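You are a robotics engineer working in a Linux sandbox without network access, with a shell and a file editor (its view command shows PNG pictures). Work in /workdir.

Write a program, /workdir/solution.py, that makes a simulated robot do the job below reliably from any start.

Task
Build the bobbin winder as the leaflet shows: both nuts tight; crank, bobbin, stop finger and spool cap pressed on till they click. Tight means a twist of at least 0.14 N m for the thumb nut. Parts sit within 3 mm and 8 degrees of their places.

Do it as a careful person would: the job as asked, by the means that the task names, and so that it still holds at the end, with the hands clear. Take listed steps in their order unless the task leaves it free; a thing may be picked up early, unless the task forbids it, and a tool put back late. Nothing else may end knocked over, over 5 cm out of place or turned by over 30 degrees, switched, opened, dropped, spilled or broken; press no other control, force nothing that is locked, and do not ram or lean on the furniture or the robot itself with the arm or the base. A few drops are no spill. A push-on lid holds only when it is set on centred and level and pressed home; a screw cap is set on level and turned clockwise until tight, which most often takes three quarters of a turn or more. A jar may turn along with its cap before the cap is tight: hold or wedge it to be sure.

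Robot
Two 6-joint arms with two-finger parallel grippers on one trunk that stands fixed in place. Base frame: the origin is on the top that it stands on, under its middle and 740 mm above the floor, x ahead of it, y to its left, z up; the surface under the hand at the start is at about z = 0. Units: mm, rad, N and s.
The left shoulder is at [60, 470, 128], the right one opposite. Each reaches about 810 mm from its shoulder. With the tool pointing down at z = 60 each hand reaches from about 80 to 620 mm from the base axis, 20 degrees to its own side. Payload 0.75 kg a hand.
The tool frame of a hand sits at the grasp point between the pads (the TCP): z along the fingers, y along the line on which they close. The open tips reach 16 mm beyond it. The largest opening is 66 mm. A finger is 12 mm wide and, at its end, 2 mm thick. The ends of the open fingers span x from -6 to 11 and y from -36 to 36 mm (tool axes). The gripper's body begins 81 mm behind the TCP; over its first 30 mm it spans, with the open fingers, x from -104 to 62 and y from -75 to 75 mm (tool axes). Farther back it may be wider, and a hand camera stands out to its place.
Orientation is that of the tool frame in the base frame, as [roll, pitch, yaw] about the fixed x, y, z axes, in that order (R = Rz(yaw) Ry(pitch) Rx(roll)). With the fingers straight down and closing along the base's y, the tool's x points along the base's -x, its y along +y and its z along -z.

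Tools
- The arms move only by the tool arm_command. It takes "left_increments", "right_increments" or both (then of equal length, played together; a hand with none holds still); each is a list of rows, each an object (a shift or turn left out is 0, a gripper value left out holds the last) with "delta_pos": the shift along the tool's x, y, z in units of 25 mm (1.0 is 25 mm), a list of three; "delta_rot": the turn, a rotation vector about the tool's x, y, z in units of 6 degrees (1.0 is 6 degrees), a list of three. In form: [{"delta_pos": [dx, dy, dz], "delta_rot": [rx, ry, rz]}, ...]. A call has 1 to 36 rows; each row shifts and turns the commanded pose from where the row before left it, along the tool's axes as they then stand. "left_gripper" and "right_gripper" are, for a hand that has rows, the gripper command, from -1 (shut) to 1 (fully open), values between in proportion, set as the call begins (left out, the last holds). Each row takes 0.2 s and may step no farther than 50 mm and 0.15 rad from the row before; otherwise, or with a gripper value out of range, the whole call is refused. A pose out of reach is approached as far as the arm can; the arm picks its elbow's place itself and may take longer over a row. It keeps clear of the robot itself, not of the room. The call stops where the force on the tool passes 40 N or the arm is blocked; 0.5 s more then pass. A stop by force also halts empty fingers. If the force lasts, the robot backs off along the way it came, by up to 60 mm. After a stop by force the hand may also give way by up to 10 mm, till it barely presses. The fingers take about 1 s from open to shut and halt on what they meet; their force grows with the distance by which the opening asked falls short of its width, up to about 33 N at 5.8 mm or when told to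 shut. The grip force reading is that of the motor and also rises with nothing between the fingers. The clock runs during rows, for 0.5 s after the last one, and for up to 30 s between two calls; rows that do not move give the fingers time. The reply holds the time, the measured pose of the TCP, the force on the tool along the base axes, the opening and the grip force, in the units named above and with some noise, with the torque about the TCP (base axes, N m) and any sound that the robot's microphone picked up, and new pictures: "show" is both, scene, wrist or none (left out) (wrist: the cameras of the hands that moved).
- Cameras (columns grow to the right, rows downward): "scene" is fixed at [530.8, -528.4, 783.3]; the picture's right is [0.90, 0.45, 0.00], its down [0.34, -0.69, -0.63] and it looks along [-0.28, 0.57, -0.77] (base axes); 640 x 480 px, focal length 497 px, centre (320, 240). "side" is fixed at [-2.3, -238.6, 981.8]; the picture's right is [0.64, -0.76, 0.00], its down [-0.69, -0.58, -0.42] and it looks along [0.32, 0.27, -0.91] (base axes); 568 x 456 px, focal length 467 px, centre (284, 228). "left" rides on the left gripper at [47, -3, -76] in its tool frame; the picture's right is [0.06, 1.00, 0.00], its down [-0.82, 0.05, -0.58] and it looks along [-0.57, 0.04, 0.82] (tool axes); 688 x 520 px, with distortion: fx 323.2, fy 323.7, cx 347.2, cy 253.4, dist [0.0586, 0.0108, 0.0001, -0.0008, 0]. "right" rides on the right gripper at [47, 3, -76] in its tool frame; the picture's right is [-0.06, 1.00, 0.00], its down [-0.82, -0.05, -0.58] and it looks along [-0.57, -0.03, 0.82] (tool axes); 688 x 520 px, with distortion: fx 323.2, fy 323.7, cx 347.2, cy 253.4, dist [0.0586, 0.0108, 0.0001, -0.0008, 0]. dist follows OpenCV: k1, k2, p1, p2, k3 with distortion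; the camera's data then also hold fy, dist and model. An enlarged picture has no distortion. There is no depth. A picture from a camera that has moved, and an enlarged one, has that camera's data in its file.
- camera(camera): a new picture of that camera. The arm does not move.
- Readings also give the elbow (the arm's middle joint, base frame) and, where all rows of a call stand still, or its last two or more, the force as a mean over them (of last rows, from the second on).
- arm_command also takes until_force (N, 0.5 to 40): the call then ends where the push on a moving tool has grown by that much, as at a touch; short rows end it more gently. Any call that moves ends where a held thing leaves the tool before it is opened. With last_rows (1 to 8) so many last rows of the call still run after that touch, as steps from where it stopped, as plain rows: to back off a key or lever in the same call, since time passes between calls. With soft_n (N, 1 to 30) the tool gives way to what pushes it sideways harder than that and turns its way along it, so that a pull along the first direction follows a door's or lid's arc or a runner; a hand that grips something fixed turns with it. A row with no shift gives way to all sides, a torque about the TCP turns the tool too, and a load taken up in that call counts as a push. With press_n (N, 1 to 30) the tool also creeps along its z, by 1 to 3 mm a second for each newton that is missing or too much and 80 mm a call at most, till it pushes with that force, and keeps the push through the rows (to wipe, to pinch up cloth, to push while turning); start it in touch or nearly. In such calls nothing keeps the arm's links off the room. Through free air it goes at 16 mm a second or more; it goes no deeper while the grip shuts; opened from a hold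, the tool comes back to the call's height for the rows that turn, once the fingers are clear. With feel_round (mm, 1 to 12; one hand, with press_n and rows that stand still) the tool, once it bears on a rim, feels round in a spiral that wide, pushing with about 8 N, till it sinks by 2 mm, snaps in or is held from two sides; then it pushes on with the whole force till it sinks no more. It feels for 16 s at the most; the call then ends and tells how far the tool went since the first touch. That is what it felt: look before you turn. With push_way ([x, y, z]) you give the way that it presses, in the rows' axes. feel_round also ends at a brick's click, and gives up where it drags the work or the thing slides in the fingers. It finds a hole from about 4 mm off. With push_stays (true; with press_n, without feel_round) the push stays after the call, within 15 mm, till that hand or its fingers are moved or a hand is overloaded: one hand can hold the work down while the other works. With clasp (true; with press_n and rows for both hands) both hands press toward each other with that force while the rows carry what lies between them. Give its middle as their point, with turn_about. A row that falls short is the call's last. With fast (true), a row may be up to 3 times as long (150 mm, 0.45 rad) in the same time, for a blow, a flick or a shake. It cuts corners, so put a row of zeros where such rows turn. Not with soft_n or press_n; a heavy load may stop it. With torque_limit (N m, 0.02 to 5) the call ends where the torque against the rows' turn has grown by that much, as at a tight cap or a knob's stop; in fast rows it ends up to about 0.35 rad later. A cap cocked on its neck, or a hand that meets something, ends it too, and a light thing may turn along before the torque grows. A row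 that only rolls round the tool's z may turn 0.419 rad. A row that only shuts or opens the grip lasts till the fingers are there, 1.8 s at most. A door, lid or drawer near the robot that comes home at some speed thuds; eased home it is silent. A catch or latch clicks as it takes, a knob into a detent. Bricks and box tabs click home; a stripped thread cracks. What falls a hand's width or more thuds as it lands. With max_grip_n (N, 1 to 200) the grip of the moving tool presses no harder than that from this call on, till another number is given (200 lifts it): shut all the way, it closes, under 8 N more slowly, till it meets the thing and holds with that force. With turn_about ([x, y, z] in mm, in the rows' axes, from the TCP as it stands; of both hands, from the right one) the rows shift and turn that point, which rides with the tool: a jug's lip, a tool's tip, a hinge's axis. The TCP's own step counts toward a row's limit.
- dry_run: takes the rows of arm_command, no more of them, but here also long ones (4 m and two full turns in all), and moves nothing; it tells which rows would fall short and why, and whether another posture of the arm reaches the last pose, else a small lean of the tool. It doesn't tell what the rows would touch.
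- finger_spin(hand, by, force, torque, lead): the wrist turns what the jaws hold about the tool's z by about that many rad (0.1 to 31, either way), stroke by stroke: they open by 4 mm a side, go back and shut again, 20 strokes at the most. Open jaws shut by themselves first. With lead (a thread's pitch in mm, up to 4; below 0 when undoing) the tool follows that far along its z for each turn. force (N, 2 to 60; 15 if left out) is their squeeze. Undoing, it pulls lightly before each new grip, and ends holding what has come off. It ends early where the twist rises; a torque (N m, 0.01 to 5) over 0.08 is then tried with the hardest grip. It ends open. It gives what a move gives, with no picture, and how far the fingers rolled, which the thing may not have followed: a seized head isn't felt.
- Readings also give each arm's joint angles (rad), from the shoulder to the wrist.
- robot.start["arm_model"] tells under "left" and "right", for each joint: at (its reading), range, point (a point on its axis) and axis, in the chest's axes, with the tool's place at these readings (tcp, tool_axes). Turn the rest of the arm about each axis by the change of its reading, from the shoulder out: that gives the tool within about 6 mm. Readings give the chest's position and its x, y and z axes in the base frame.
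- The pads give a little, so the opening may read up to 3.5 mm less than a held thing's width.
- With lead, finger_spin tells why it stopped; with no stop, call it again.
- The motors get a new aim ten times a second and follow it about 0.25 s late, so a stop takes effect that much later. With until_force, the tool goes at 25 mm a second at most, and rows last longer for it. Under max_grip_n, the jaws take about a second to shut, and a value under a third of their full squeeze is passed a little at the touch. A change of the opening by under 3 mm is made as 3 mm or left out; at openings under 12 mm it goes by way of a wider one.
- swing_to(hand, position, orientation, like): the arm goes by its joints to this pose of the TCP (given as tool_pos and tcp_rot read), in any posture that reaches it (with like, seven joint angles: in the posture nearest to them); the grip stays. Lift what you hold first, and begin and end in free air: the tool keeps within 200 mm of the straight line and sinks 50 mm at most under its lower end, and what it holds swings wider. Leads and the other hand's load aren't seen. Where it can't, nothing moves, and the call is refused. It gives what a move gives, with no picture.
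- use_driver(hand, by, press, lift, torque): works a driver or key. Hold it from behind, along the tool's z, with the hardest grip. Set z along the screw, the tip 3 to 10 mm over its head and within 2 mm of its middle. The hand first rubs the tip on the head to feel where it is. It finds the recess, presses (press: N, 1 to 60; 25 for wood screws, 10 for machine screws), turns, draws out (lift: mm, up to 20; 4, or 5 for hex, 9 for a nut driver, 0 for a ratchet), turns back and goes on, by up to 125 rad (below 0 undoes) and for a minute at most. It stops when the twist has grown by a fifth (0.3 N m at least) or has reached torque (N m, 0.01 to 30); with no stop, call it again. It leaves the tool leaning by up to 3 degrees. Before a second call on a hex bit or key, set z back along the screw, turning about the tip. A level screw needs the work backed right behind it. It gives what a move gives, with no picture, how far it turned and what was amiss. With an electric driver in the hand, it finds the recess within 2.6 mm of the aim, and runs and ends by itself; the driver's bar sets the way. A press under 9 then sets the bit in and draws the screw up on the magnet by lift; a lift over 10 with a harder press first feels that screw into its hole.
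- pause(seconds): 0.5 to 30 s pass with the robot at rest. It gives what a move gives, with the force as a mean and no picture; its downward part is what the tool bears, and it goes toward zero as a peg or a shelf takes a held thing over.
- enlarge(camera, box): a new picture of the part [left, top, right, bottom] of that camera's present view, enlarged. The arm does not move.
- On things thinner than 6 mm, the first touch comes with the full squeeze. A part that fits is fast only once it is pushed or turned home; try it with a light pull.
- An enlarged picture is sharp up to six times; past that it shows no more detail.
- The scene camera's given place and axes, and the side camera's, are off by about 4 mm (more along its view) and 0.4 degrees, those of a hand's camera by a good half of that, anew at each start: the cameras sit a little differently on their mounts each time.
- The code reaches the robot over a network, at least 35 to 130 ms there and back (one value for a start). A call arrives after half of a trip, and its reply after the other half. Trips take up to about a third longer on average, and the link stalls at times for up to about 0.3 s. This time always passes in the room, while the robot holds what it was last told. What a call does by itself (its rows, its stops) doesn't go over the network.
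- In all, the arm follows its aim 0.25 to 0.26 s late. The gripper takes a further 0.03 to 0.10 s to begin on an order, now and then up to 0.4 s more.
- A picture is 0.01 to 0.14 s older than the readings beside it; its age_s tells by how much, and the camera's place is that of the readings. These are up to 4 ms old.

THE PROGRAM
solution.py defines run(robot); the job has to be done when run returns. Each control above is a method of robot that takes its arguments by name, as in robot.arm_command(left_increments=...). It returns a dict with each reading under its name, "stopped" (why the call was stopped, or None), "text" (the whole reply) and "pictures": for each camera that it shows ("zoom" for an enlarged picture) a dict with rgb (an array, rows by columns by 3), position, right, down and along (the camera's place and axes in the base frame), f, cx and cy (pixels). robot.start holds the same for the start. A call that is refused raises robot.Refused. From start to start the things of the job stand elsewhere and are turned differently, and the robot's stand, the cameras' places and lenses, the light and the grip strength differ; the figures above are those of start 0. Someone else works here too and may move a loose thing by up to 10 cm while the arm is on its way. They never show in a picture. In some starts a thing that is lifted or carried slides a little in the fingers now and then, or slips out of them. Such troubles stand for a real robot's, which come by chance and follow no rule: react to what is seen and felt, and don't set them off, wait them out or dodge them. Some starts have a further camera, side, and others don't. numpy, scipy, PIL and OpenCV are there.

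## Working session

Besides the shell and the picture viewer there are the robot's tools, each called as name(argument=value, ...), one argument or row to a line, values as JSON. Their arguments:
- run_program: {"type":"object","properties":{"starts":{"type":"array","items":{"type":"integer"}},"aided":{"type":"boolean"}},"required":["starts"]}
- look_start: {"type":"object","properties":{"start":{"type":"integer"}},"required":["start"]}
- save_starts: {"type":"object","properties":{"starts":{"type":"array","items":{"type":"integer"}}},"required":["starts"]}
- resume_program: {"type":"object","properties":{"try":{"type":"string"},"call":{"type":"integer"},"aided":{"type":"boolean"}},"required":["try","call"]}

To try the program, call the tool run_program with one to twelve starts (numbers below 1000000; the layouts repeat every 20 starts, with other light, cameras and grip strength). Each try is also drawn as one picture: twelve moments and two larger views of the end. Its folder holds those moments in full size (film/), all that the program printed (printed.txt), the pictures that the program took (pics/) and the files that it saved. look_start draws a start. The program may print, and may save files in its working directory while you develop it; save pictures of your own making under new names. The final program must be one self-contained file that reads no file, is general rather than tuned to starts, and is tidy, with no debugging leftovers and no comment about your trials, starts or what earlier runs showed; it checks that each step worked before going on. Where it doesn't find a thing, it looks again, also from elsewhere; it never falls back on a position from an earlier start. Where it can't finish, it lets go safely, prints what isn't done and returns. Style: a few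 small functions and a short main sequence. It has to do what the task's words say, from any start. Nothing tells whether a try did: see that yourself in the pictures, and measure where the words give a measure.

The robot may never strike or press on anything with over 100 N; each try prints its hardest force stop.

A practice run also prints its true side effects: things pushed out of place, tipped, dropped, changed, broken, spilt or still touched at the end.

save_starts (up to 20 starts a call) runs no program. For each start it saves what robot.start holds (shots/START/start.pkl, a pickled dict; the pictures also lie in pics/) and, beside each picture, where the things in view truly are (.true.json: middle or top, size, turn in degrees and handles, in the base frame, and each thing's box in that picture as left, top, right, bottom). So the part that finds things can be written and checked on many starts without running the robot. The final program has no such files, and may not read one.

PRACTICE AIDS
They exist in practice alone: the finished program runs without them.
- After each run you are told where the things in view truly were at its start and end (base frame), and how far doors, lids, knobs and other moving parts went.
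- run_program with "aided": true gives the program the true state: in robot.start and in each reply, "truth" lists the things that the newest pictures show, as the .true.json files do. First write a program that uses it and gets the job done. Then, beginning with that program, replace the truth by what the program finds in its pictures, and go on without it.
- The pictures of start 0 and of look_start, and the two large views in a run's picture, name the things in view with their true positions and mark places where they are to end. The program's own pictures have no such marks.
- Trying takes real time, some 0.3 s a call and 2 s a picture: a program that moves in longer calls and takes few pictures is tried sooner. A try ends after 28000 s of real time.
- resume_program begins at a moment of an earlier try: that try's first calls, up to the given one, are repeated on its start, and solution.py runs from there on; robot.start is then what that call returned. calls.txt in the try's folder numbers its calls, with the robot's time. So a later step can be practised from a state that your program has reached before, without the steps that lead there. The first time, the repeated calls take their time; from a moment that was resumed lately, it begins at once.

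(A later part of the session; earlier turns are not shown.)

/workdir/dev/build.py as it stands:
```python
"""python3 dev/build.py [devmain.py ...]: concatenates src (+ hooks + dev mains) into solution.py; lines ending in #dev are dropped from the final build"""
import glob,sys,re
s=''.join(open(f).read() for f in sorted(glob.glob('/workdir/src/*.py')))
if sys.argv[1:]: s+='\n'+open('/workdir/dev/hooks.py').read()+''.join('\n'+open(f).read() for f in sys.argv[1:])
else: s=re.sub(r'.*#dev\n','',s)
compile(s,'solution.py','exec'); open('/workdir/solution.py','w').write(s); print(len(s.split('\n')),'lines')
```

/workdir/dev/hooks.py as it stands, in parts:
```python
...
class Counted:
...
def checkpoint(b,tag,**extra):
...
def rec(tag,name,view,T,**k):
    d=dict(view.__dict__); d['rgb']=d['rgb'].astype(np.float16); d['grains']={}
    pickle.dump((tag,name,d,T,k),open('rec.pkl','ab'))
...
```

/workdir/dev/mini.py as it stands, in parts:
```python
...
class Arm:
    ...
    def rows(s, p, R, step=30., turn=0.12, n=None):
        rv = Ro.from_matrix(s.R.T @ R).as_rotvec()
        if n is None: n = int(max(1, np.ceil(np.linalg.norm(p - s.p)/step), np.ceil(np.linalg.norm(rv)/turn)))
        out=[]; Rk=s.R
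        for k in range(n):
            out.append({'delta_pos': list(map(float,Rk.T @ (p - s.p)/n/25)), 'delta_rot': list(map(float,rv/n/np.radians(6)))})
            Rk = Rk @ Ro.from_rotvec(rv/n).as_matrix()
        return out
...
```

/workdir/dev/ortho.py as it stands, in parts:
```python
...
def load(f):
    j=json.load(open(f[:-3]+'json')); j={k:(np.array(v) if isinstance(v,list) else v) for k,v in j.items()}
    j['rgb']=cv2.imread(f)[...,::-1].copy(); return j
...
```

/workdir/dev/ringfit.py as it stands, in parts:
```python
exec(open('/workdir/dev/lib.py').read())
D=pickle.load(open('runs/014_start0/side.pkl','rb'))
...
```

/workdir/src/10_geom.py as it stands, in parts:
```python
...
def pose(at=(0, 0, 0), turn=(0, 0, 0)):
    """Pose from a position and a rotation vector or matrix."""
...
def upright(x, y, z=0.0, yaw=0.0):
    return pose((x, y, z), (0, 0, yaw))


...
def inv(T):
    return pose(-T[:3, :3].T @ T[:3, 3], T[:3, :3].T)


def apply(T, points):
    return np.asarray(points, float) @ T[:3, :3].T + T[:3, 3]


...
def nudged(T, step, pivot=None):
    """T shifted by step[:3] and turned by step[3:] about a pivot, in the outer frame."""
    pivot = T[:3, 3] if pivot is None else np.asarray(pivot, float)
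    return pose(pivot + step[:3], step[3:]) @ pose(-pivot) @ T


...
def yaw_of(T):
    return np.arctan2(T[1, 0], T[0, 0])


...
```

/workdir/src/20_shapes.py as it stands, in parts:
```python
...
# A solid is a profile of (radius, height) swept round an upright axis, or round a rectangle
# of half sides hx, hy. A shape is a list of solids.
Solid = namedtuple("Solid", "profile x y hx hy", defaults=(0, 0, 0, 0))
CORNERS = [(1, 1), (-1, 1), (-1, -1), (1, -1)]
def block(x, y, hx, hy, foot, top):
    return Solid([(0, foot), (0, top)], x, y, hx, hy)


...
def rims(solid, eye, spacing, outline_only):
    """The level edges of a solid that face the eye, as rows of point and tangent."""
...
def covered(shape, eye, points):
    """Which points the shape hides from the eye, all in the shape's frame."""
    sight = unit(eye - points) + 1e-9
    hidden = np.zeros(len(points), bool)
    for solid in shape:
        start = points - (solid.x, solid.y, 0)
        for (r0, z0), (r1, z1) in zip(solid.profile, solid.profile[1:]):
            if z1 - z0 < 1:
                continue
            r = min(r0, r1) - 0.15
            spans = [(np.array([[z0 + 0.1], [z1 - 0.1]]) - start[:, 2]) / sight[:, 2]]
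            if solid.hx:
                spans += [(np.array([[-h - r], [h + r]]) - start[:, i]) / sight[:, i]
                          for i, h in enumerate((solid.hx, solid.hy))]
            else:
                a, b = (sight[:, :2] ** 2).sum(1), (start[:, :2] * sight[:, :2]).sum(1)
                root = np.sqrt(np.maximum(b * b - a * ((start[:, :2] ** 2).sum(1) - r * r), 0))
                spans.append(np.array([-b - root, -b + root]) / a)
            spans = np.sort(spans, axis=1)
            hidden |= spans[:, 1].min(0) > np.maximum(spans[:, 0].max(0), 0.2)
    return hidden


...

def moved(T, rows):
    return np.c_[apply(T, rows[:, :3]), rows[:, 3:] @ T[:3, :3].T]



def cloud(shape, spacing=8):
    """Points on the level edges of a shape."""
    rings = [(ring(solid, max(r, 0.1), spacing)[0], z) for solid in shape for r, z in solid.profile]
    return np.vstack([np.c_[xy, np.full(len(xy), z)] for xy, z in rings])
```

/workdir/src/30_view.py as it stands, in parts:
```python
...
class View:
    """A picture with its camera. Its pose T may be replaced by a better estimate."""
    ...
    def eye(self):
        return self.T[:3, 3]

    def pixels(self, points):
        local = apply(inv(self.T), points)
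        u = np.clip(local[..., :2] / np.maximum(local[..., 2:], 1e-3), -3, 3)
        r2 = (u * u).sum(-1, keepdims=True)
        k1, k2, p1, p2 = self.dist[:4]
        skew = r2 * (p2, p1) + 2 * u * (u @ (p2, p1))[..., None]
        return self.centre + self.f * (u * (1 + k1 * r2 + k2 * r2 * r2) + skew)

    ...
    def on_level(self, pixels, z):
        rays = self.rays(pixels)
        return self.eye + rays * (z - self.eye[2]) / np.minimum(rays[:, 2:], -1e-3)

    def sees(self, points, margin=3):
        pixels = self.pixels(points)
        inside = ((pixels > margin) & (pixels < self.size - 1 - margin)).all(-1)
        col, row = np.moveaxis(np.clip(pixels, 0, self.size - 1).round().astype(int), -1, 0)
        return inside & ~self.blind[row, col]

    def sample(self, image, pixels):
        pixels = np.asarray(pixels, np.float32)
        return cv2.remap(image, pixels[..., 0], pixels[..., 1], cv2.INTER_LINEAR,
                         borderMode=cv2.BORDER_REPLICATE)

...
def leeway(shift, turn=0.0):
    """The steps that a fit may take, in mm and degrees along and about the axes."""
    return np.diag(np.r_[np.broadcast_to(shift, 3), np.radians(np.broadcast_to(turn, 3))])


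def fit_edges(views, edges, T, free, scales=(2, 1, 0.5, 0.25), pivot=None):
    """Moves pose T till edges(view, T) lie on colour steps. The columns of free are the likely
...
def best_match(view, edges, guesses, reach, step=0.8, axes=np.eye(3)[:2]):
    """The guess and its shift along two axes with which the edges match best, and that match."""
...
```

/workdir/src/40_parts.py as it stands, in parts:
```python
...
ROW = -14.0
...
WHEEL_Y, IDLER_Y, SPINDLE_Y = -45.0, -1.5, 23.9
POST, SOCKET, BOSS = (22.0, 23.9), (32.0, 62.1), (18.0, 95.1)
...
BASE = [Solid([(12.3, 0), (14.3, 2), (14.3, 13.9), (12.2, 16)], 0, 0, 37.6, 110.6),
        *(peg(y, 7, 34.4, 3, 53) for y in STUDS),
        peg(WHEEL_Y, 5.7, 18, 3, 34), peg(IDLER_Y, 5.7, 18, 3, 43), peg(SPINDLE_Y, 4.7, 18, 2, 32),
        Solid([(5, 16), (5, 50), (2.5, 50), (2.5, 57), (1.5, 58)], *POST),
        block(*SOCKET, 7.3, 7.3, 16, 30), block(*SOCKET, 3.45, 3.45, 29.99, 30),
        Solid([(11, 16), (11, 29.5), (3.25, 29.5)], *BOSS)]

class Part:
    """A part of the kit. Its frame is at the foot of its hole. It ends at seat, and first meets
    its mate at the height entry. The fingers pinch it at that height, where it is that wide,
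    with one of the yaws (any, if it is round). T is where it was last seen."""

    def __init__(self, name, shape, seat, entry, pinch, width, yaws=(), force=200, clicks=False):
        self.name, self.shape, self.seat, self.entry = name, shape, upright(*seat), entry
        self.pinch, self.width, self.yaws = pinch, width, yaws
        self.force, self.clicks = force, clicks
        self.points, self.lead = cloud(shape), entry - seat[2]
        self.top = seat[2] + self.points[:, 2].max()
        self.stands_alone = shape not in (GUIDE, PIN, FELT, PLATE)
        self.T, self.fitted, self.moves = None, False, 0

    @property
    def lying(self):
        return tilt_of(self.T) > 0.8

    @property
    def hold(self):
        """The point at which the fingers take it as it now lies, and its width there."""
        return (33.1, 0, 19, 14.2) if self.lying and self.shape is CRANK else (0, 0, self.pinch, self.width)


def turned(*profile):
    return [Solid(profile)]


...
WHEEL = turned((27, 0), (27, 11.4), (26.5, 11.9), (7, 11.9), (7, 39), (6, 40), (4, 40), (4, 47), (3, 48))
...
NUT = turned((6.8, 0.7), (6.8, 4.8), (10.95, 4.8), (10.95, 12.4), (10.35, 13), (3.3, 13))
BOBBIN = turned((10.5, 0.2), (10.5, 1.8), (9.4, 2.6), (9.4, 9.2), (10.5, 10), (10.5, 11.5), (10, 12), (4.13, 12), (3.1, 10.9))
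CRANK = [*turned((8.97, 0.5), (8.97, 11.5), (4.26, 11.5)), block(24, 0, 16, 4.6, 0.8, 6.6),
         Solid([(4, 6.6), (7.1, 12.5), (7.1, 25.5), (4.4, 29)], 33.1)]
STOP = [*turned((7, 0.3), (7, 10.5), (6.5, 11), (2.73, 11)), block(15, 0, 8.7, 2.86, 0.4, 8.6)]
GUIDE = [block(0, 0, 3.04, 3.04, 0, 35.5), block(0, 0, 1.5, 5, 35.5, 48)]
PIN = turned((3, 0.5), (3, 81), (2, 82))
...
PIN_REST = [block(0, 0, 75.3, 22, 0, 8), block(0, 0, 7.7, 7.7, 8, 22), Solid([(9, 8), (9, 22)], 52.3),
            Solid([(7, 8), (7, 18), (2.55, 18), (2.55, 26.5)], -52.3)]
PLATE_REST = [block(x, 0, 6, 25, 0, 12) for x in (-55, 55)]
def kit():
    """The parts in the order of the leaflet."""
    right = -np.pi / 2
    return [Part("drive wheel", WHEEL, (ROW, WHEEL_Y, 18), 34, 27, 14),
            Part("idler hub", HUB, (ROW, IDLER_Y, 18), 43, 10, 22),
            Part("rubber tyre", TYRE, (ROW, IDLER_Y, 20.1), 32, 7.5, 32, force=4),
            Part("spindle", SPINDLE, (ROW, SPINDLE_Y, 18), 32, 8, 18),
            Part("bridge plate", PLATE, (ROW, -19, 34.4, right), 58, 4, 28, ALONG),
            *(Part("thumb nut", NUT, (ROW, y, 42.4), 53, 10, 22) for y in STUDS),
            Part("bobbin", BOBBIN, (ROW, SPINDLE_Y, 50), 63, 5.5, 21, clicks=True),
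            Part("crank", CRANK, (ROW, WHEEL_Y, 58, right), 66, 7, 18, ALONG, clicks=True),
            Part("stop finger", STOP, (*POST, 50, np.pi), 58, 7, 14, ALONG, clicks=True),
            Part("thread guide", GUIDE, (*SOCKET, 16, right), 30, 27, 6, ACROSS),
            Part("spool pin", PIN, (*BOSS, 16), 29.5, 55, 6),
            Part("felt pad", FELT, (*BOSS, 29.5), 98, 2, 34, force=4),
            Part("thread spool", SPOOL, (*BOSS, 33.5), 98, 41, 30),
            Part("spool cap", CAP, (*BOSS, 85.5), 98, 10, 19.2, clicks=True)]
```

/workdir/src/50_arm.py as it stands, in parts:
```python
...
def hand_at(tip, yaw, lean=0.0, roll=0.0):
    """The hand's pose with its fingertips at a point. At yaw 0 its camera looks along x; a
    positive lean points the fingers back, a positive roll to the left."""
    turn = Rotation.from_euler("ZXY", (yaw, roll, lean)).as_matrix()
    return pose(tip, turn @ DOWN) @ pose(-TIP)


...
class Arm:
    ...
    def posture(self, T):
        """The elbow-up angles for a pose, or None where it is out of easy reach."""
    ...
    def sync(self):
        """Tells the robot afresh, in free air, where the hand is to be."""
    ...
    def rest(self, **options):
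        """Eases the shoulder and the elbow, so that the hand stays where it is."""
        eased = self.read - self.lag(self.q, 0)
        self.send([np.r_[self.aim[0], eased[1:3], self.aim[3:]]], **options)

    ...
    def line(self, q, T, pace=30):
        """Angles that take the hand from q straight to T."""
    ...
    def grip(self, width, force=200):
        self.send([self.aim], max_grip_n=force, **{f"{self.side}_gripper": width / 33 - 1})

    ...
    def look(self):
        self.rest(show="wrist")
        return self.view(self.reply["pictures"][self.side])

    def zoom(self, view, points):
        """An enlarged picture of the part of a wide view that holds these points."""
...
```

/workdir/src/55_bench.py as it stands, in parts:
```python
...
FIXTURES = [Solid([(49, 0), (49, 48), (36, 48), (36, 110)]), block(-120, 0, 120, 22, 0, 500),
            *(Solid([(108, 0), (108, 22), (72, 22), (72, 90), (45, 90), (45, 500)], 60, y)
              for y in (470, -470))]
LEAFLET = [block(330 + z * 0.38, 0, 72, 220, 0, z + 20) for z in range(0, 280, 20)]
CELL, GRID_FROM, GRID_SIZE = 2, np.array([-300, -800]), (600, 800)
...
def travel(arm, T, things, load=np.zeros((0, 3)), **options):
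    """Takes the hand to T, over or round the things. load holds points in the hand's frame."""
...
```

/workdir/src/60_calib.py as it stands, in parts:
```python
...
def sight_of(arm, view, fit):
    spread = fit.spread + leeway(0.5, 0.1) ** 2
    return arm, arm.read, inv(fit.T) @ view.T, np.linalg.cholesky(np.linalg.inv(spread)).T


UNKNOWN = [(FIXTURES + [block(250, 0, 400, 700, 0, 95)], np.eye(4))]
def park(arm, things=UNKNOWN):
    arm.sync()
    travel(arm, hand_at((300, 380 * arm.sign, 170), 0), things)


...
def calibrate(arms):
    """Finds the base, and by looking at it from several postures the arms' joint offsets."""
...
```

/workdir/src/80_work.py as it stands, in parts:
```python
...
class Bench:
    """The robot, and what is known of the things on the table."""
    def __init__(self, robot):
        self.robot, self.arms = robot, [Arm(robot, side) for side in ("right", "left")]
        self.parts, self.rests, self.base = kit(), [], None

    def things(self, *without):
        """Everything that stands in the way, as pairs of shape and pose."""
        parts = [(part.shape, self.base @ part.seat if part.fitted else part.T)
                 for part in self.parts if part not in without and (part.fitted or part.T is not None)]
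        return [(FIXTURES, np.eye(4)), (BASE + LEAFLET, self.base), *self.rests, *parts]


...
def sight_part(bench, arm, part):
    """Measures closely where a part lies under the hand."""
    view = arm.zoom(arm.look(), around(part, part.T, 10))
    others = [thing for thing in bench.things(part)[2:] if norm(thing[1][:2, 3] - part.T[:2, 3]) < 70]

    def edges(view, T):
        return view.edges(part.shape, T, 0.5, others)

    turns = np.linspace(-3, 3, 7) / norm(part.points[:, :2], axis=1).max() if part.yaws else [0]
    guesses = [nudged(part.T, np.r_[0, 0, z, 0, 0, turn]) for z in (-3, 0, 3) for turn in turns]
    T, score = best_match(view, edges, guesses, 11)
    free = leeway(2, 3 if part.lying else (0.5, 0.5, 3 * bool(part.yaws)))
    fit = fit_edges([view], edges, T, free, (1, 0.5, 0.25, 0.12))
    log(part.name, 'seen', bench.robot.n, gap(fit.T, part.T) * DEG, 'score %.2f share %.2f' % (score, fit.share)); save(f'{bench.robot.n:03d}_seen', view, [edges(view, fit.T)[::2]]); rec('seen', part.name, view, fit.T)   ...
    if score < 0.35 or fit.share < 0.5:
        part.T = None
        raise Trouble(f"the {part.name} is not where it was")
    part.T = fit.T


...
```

```bash
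cd /workdir && python3 - <<'E'
s=open('src/20_shapes.py').read()
s=s.replace('''# of half sides hx, hy. A shape is a list of solids.
Solid = namedtuple("Solid", "profile x y hx hy", defaults=(0, 0, 0, 0))''','''# of half sides hx, hy. A rough one only takes up room and hides things. A shape is a list of solids.
Solid = namedtuple("Solid", "profile x y hx hy rough", defaults=(0, 0, 0, 0, False))''')
s=s.replace('''    for solid in shape:
        rows += rims(''','''    for solid in (solid for solid in shape if not solid.rough):
        rows += rims(''')
s=s.replace('''

def moved(T, rows):
    return np.c_[apply(T, rows[:, :3]), rows[:, 3:] @ T[:3, :3].T]


''','''

def moved(T, rows):
    return np.c_[apply(T, rows[:, :3]), rows[:, 3:] @ T[:3, :3].T]


def shifted(shape, x, z):
    return [s._replace(profile=[(r, h + z) for r, h in s.profile], x=s.x + x) for s in shape]

''')
open('src/20_shapes.py','w').write(s)

s=open('src/40_parts.py').read()
s=s.replace("Solid([(11, 16), (11, 29.5), (3.25, 29.5)], *BOSS)]","Solid([(11, 16), (11, 30), (3.25, 30)], *BOSS)]")
s=s.replace("block(0, 0, 1.5, 5, 35.5, 48)]","block(0, 0, 1.6, 6, 35.5, 48)._replace(rough=True)]")
s=s.replace("BOBBIN = turned((10.5, 0.2), (10.5, 1.8), (9.4, 2.6), (9.4, 9.2), (10.5, 10), (10.5, 11.5), (10, 12), (4.13, 12), (3.1, 10.9))","BOBBIN = turned((10.35, 0.2), (10.35, 1.8), (9.25, 2.6), (9.25, 9.2), (10.35, 10), (10.35, 11.5), (9.85, 12), (3.2, 12))")
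s=s.replace("(*BOSS, 16), 29.5, 55, 6)","(*BOSS, 16), 30, 55, 6)").replace("(*BOSS, 29.5), 98","(*BOSS, 30), 98").replace("(*BOSS, 33.5), 98","(*BOSS, 34), 98").replace("(*BOSS, 85.5), 98","(*BOSS, 87), 98")
s=s.replace("(ROW, IDLER_Y, 20.1), 32","(ROW, IDLER_Y, 20.6), 32")
s=s.replace("        self.T, self.fitted, self.moves = None, False, 0","        self.T, self.rest, self.fitted, self.moves = None, None, False, 0")
s=s.replace('''def turned(*profile):''','''class Rest:
    """A stand for parts, each at a distance x from its middle, a height z and a yaw."""

    def __init__(self, name, shape, *loads):
        self.name, self.shape, self.loads, self.T = name, shape, loads, None
        for part, _, _ in loads:
            part.rest = self

    def laden(self):
        return self.shape + [solid for part, x, z in self.loads if part.rest
                             for solid in shifted(part.shape, x, z)]

    def place(self, T):
        self.T = T
        for part, x, z in self.loads:
            if part.rest:
                part.T = T if T is None else T @ pose((x, 0, z))


def turned(*profile):''')
s=s.replace("each at a distance x from its middle, a height z and a yaw.","each at a distance x from its middle and a height z.")
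s=s.replace('''    @property
    def lying(self):''','''    def place(self, T):
        self.T = T

    @property
    def lying(self):''')
open('src/40_parts.py','w').write(s)

s=open('src/80_work.py').read()
s=s.replace('''        self.parts, self.rests, self.base = kit(), [], None
''','''        self.parts, self.base = kit(), None
        plate, guide, pin, felt = (self.parts[k] for k in (4, 10, 11, 12))
        self.rests = [Rest("bridge rest", PLATE_REST, (plate, 0, 12)),
                      Rest("pin rest", PIN_REST, (pin, 52.3, 8), (guide, 0, 8), (felt, -52.3, 18))]
''')
s=s.replace('''        return [(FIXTURES, np.eye(4)), (BASE + LEAFLET, self.base), *self.rests, *parts]''','''        rests = [(rest.shape, rest.T) for rest in self.rests if rest.T is not None]
        return [(FIXTURES, np.eye(4)), (LEAFLET, self.leaflet), (BASE, self.base), *rests, *parts]''')
s=s.replace("self.parts, self.base = kit(), None","self.parts, self.base, self.leaflet = kit(), None, None")
s=s.replace("bench.things(part)[2:]","bench.things(part)[3:]")
open('src/80_work.py','w').write(s)
E
cat > src/75_find.py <<'E'

# ------------------------------------------------------------------ finding the parts

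Suspect = namedtuple("Suspect", "thing shape attitude")
TABLE = np.stack(np.meshgrid(np.arange(-70, 580, CELL), np.arange(-600, 600, CELL), 0.0), -1)[:, :, 0]
# Fingertips, yaw and lean of the left hand for views that cover its half of the table.
SURVEY = [((300, 510, 220), 0), ((260, 210, 260), 0.8), ((100, 110, 260), 0), ((260, 110, 260), 1.57),
          ((260, 160, 260), 0)]


def attitudes(part):
    """The ways in which a part may rest on the table."""
    if part.shape is CRANK:
        return [pose((0, 0, 9.5), Rotation.from_euler("xy", (roll, 0.08)).as_matrix())
                for roll in (1.54, -1.54)] + [np.eye(4)]
    return [np.eye(4)]


def suspects(bench):
    """All that is still to be found, in each attitude."""
    found = [Suspect(rest, rest.laden(), np.eye(4)) for rest in bench.rests
             if rest.T is None and any(part.rest for part, _, _ in rest.loads)]
    lost = {id(part.shape): part for part in bench.parts[::-1]
            if part.T is None and not part.rest and not part.fitted}
    return found + [Suspect(part, part.shape, T) for part in lost.values() for T in attitudes(part)]


def hidden_table(view, things, margin):
    """The cells of the table that these things hide from the camera."""
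    mask = np.zeros(TABLE.shape[:2], np.uint8)
    for shape, T in things:
        for solid in shape:
            sight = apply(T, cloud([solid], 12)) - view.eye
            flat = view.eye[:2] + sight[:, :2] * view.eye[2] / np.maximum(-sight[:, 2:], 40)
            cells = ((flat - TABLE[0, 0, :2]) / CELL).round().astype(np.int32)
            cv2.fillConvexPoly(mask, cv2.convexHull(cells), 1)
    return cv2.dilate(mask, np.ones((2 * int(margin / CELL) + 1,) * 2)) > 0


def patches(view, things):
    """The outlines on the table of what the picture shows besides the known things."""
    shade = cv2.GaussianBlur(np.log(view.rgb + 25), (0, 0), 1.2)
    slope = np.hypot(cv2.Sobel(shade, -1, 1, 0), cv2.Sobel(shade, -1, 0, 1)).max(2) / 8
    near = norm(TABLE - view.eye, axis=2) < min(1.6 * view.eye[2], 500)
    busy = (view.sample(slope, view.pixels(TABLE)) > 0.022) & view.sees(TABLE) & near
    busy = (busy & ~hidden_table(view, things, 7)).astype(np.uint8)
    busy = cv2.morphologyEx(busy, cv2.MORPH_CLOSE, np.ones((3, 3)))
    outlines = cv2.findContours(busy, cv2.RETR_EXTERNAL, cv2.CHAIN_APPROX_NONE)[0]
    outlines = [TABLE[line[:, 0, 1], line[:, 0, 0]].astype(np.float32) for line in outlines]
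    outlines = [line for line in outlines if min(cv2.minAreaRect(line[:, :2])[1]) > 9]
    return sorted(outlines, key=len, reverse=True)


def match(view, patch, suspect):
    """The suspect's likeliest pose in a patch, and how well it matches there."""
    points = apply(suspect.attitude, cloud(suspect.shape))
    middle, radius = cv2.minEnclosingCircle(points[:, :2].astype(np.float32))
    centre, extent = cv2.minEnclosingCircle(patch[:, :2].copy())
    if extent < 0.55 * radius or extent > radius + 70:
        return None, 0
    height = points[:, 2].mean()
    centre = view.on_level(view.pixels(np.r_[centre, 0]), height)[0]
    reach = abs(extent - radius) + 8
    step = max(reach / 12, radius / 30, 1)
    is_round = len(suspect.shape) - 2 * (suspect.shape is WHEEL) == 1 and suspect.attitude[2, 2] ** 2 > 0.9
    yaws = np.linspace(0, 2 * np.pi, 1 if is_round else int(2.5 * radius / step), False)
    start = pose((-middle[0], -middle[1], 0)) @ suspect.attitude

    def edges(view, T):
        return view.edges(suspect.shape, T, max(radius / 25, 0.7))

    T = best_match(view, edges, [upright(*centre[:2], 0, yaw) @ start for yaw in yaws], reach, step)[0]
    pivot, best = apply(T @ inv(start), (0, 0, 0)), (T, 0)
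    for turn in [0, np.pi] if radius > 60 else [0]:
        guess = nudged(T, np.r_[0, 0, 0, 0, 0, turn], pivot)
        if is_round:
            guess = best_match(view, edges, [guess], 2 * step, 0.5)[0]
        fit = fit_edges([view], edges, guess, leeway((3, 3, 1.5), (0.5, 0.5, 5 * (not is_round))),
                        (step, step / 2, 0.5, 0.3), pivot)
        best = max(best, (fit.T, best_match(view, edges, [fit.T], 0, 0.5)[1]), key=lambda pair: pair[1])
    return best


def search(bench, arm):
    """Looks for the missing things among what the hand's camera shows."""
    wide, tried = arm.look(), []
    rec('survey', arm.side, wide, bench.base)  #dev
    while suspects(bench):
        fresh = [patch for patch in patches(wide, bench.things())
                 if all(norm(patch.mean(0) - place) > 6 for place in tried)]
        if not fresh or len(tried) > 25:
            return
        patch = fresh[0]
        tried.append(patch.mean(0))
        view = arm.zoom(wide, np.vstack([patch + (x, y, 0) for x in (-12, 12) for y in (-12, 12)]))
        rec('patch', arm.side, view, None, patch=patch)  #dev
        T, score, suspect = max(((*match(view, patch, suspect), suspect) for suspect in suspects(bench)),
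                                key=lambda found: found[1])
        log('  patch', patch.mean(0)[:2].round(), suspect.thing.name, '%.2f' % score, T is not None and T[:3, 3])  #dev
        if score > 0.5:
            suspect.thing.place(T)


def survey(bench, arm, turn=0.0):
    arm.sync()
    arm.grip(66)
    for (x, y, z), yaw in SURVEY:
        T = hand_at((x, y * arm.sign, z), (yaw + turn) * arm.sign, 0.5)
        if suspects(bench) and arm.posture(T) is not None:
            travel(arm, T, bench.things() + UNKNOWN)
            search(bench, arm)
    park(arm)
E
cat > dev/m_find.py <<'E'
def run(robot):
    T0=time.time(); robot=Counted(robot); b=Bench(robot)
    for a in b.arms: park(a)
    b.base=b.leaflet=calibrate(b.arms); log('base',b.base[:2,3],yaw_of(b.base)*57.3,robot.truth.get('winder base',{}).get('centre'))
    pickle.dump(SIGHTS,open('sights.pkl','wb'))
    checkpoint(b,'cal'); log('REAL',time.time()-T0,'cpu',time.process_time())
    for a in b.arms: survey(b,a)
    checkpoint(b,'found'); log('REAL',time.time()-T0,'cpu',time.process_time())
    log('MISSING',[s.thing.name for s in suspects(b)])
    import resource; log('MB',resource.getrusage(resource.RUSAGE_SELF).ru_maxrss/1024)
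E
python3 - <<'E'
s=open('/workdir/src/60_calib.py').read()
s=s.replace("""    spread = fit.spread + leeway(0.5, 0.1) ** 2
""","""    spread = fit.spread + leeway(0.5, 0.1) ** 2
    SIGHTS.append((arm.side, arm.read, inv(fit.T) @ view.T, fit.spread, fit.share, arm.mount))  #dev
""")
open('/workdir/src/60_calib.py','w').write(s)
s=open('/workdir/dev/hooks.py').read()
s=s.replace("JL=[]","JL=[]; SIGHTS=[]")
s=s.replace("d['rgb']=d['rgb'].astype(np.float16); d['grains']={}","d['rgb']=cv2.imencode('.png',np.clip(d['rgb']*.8,0,255).astype(np.uint8))[1]; d['blind']=np.packbits(d['blind']); d['grains']={}")
open('/workdir/dev/hooks.py','w').write(s)
open('/workdir/dev/lib.py','a').write('''
def log(*a): print(*a)
def rec(*a,**k): pass
def save(*a,**k): pass
JL=[]; SIGHTS=[]
def recs(f):
    with open(f,'rb') as h:
        while True:
            try: tag,name,d,T,k=pickle.load(h)
            except EOFError: return
            v=View.__new__(View); v.__dict__.update(d)
            if v.rgb.ndim<3: v.rgb=cv2.imdecode(v.rgb,1).astype(np.float32)/.8; v.blind=np.unpackbits(v.blind)[:v.size.prod()].reshape(v.size[::-1])>0
            v.rgb=v.rgb.astype(np.float32); yield tag,name,v,T,k
TRUTH=pickle.load(open('/workdir/dev/truth20.pkl','rb'))
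''')
E
python3 dev/build.py dev/m_find.py; df -h /workdir | tail -1
```

```text
1492 lines
/dev/vda        252G  3.2G   78G   4% /
```

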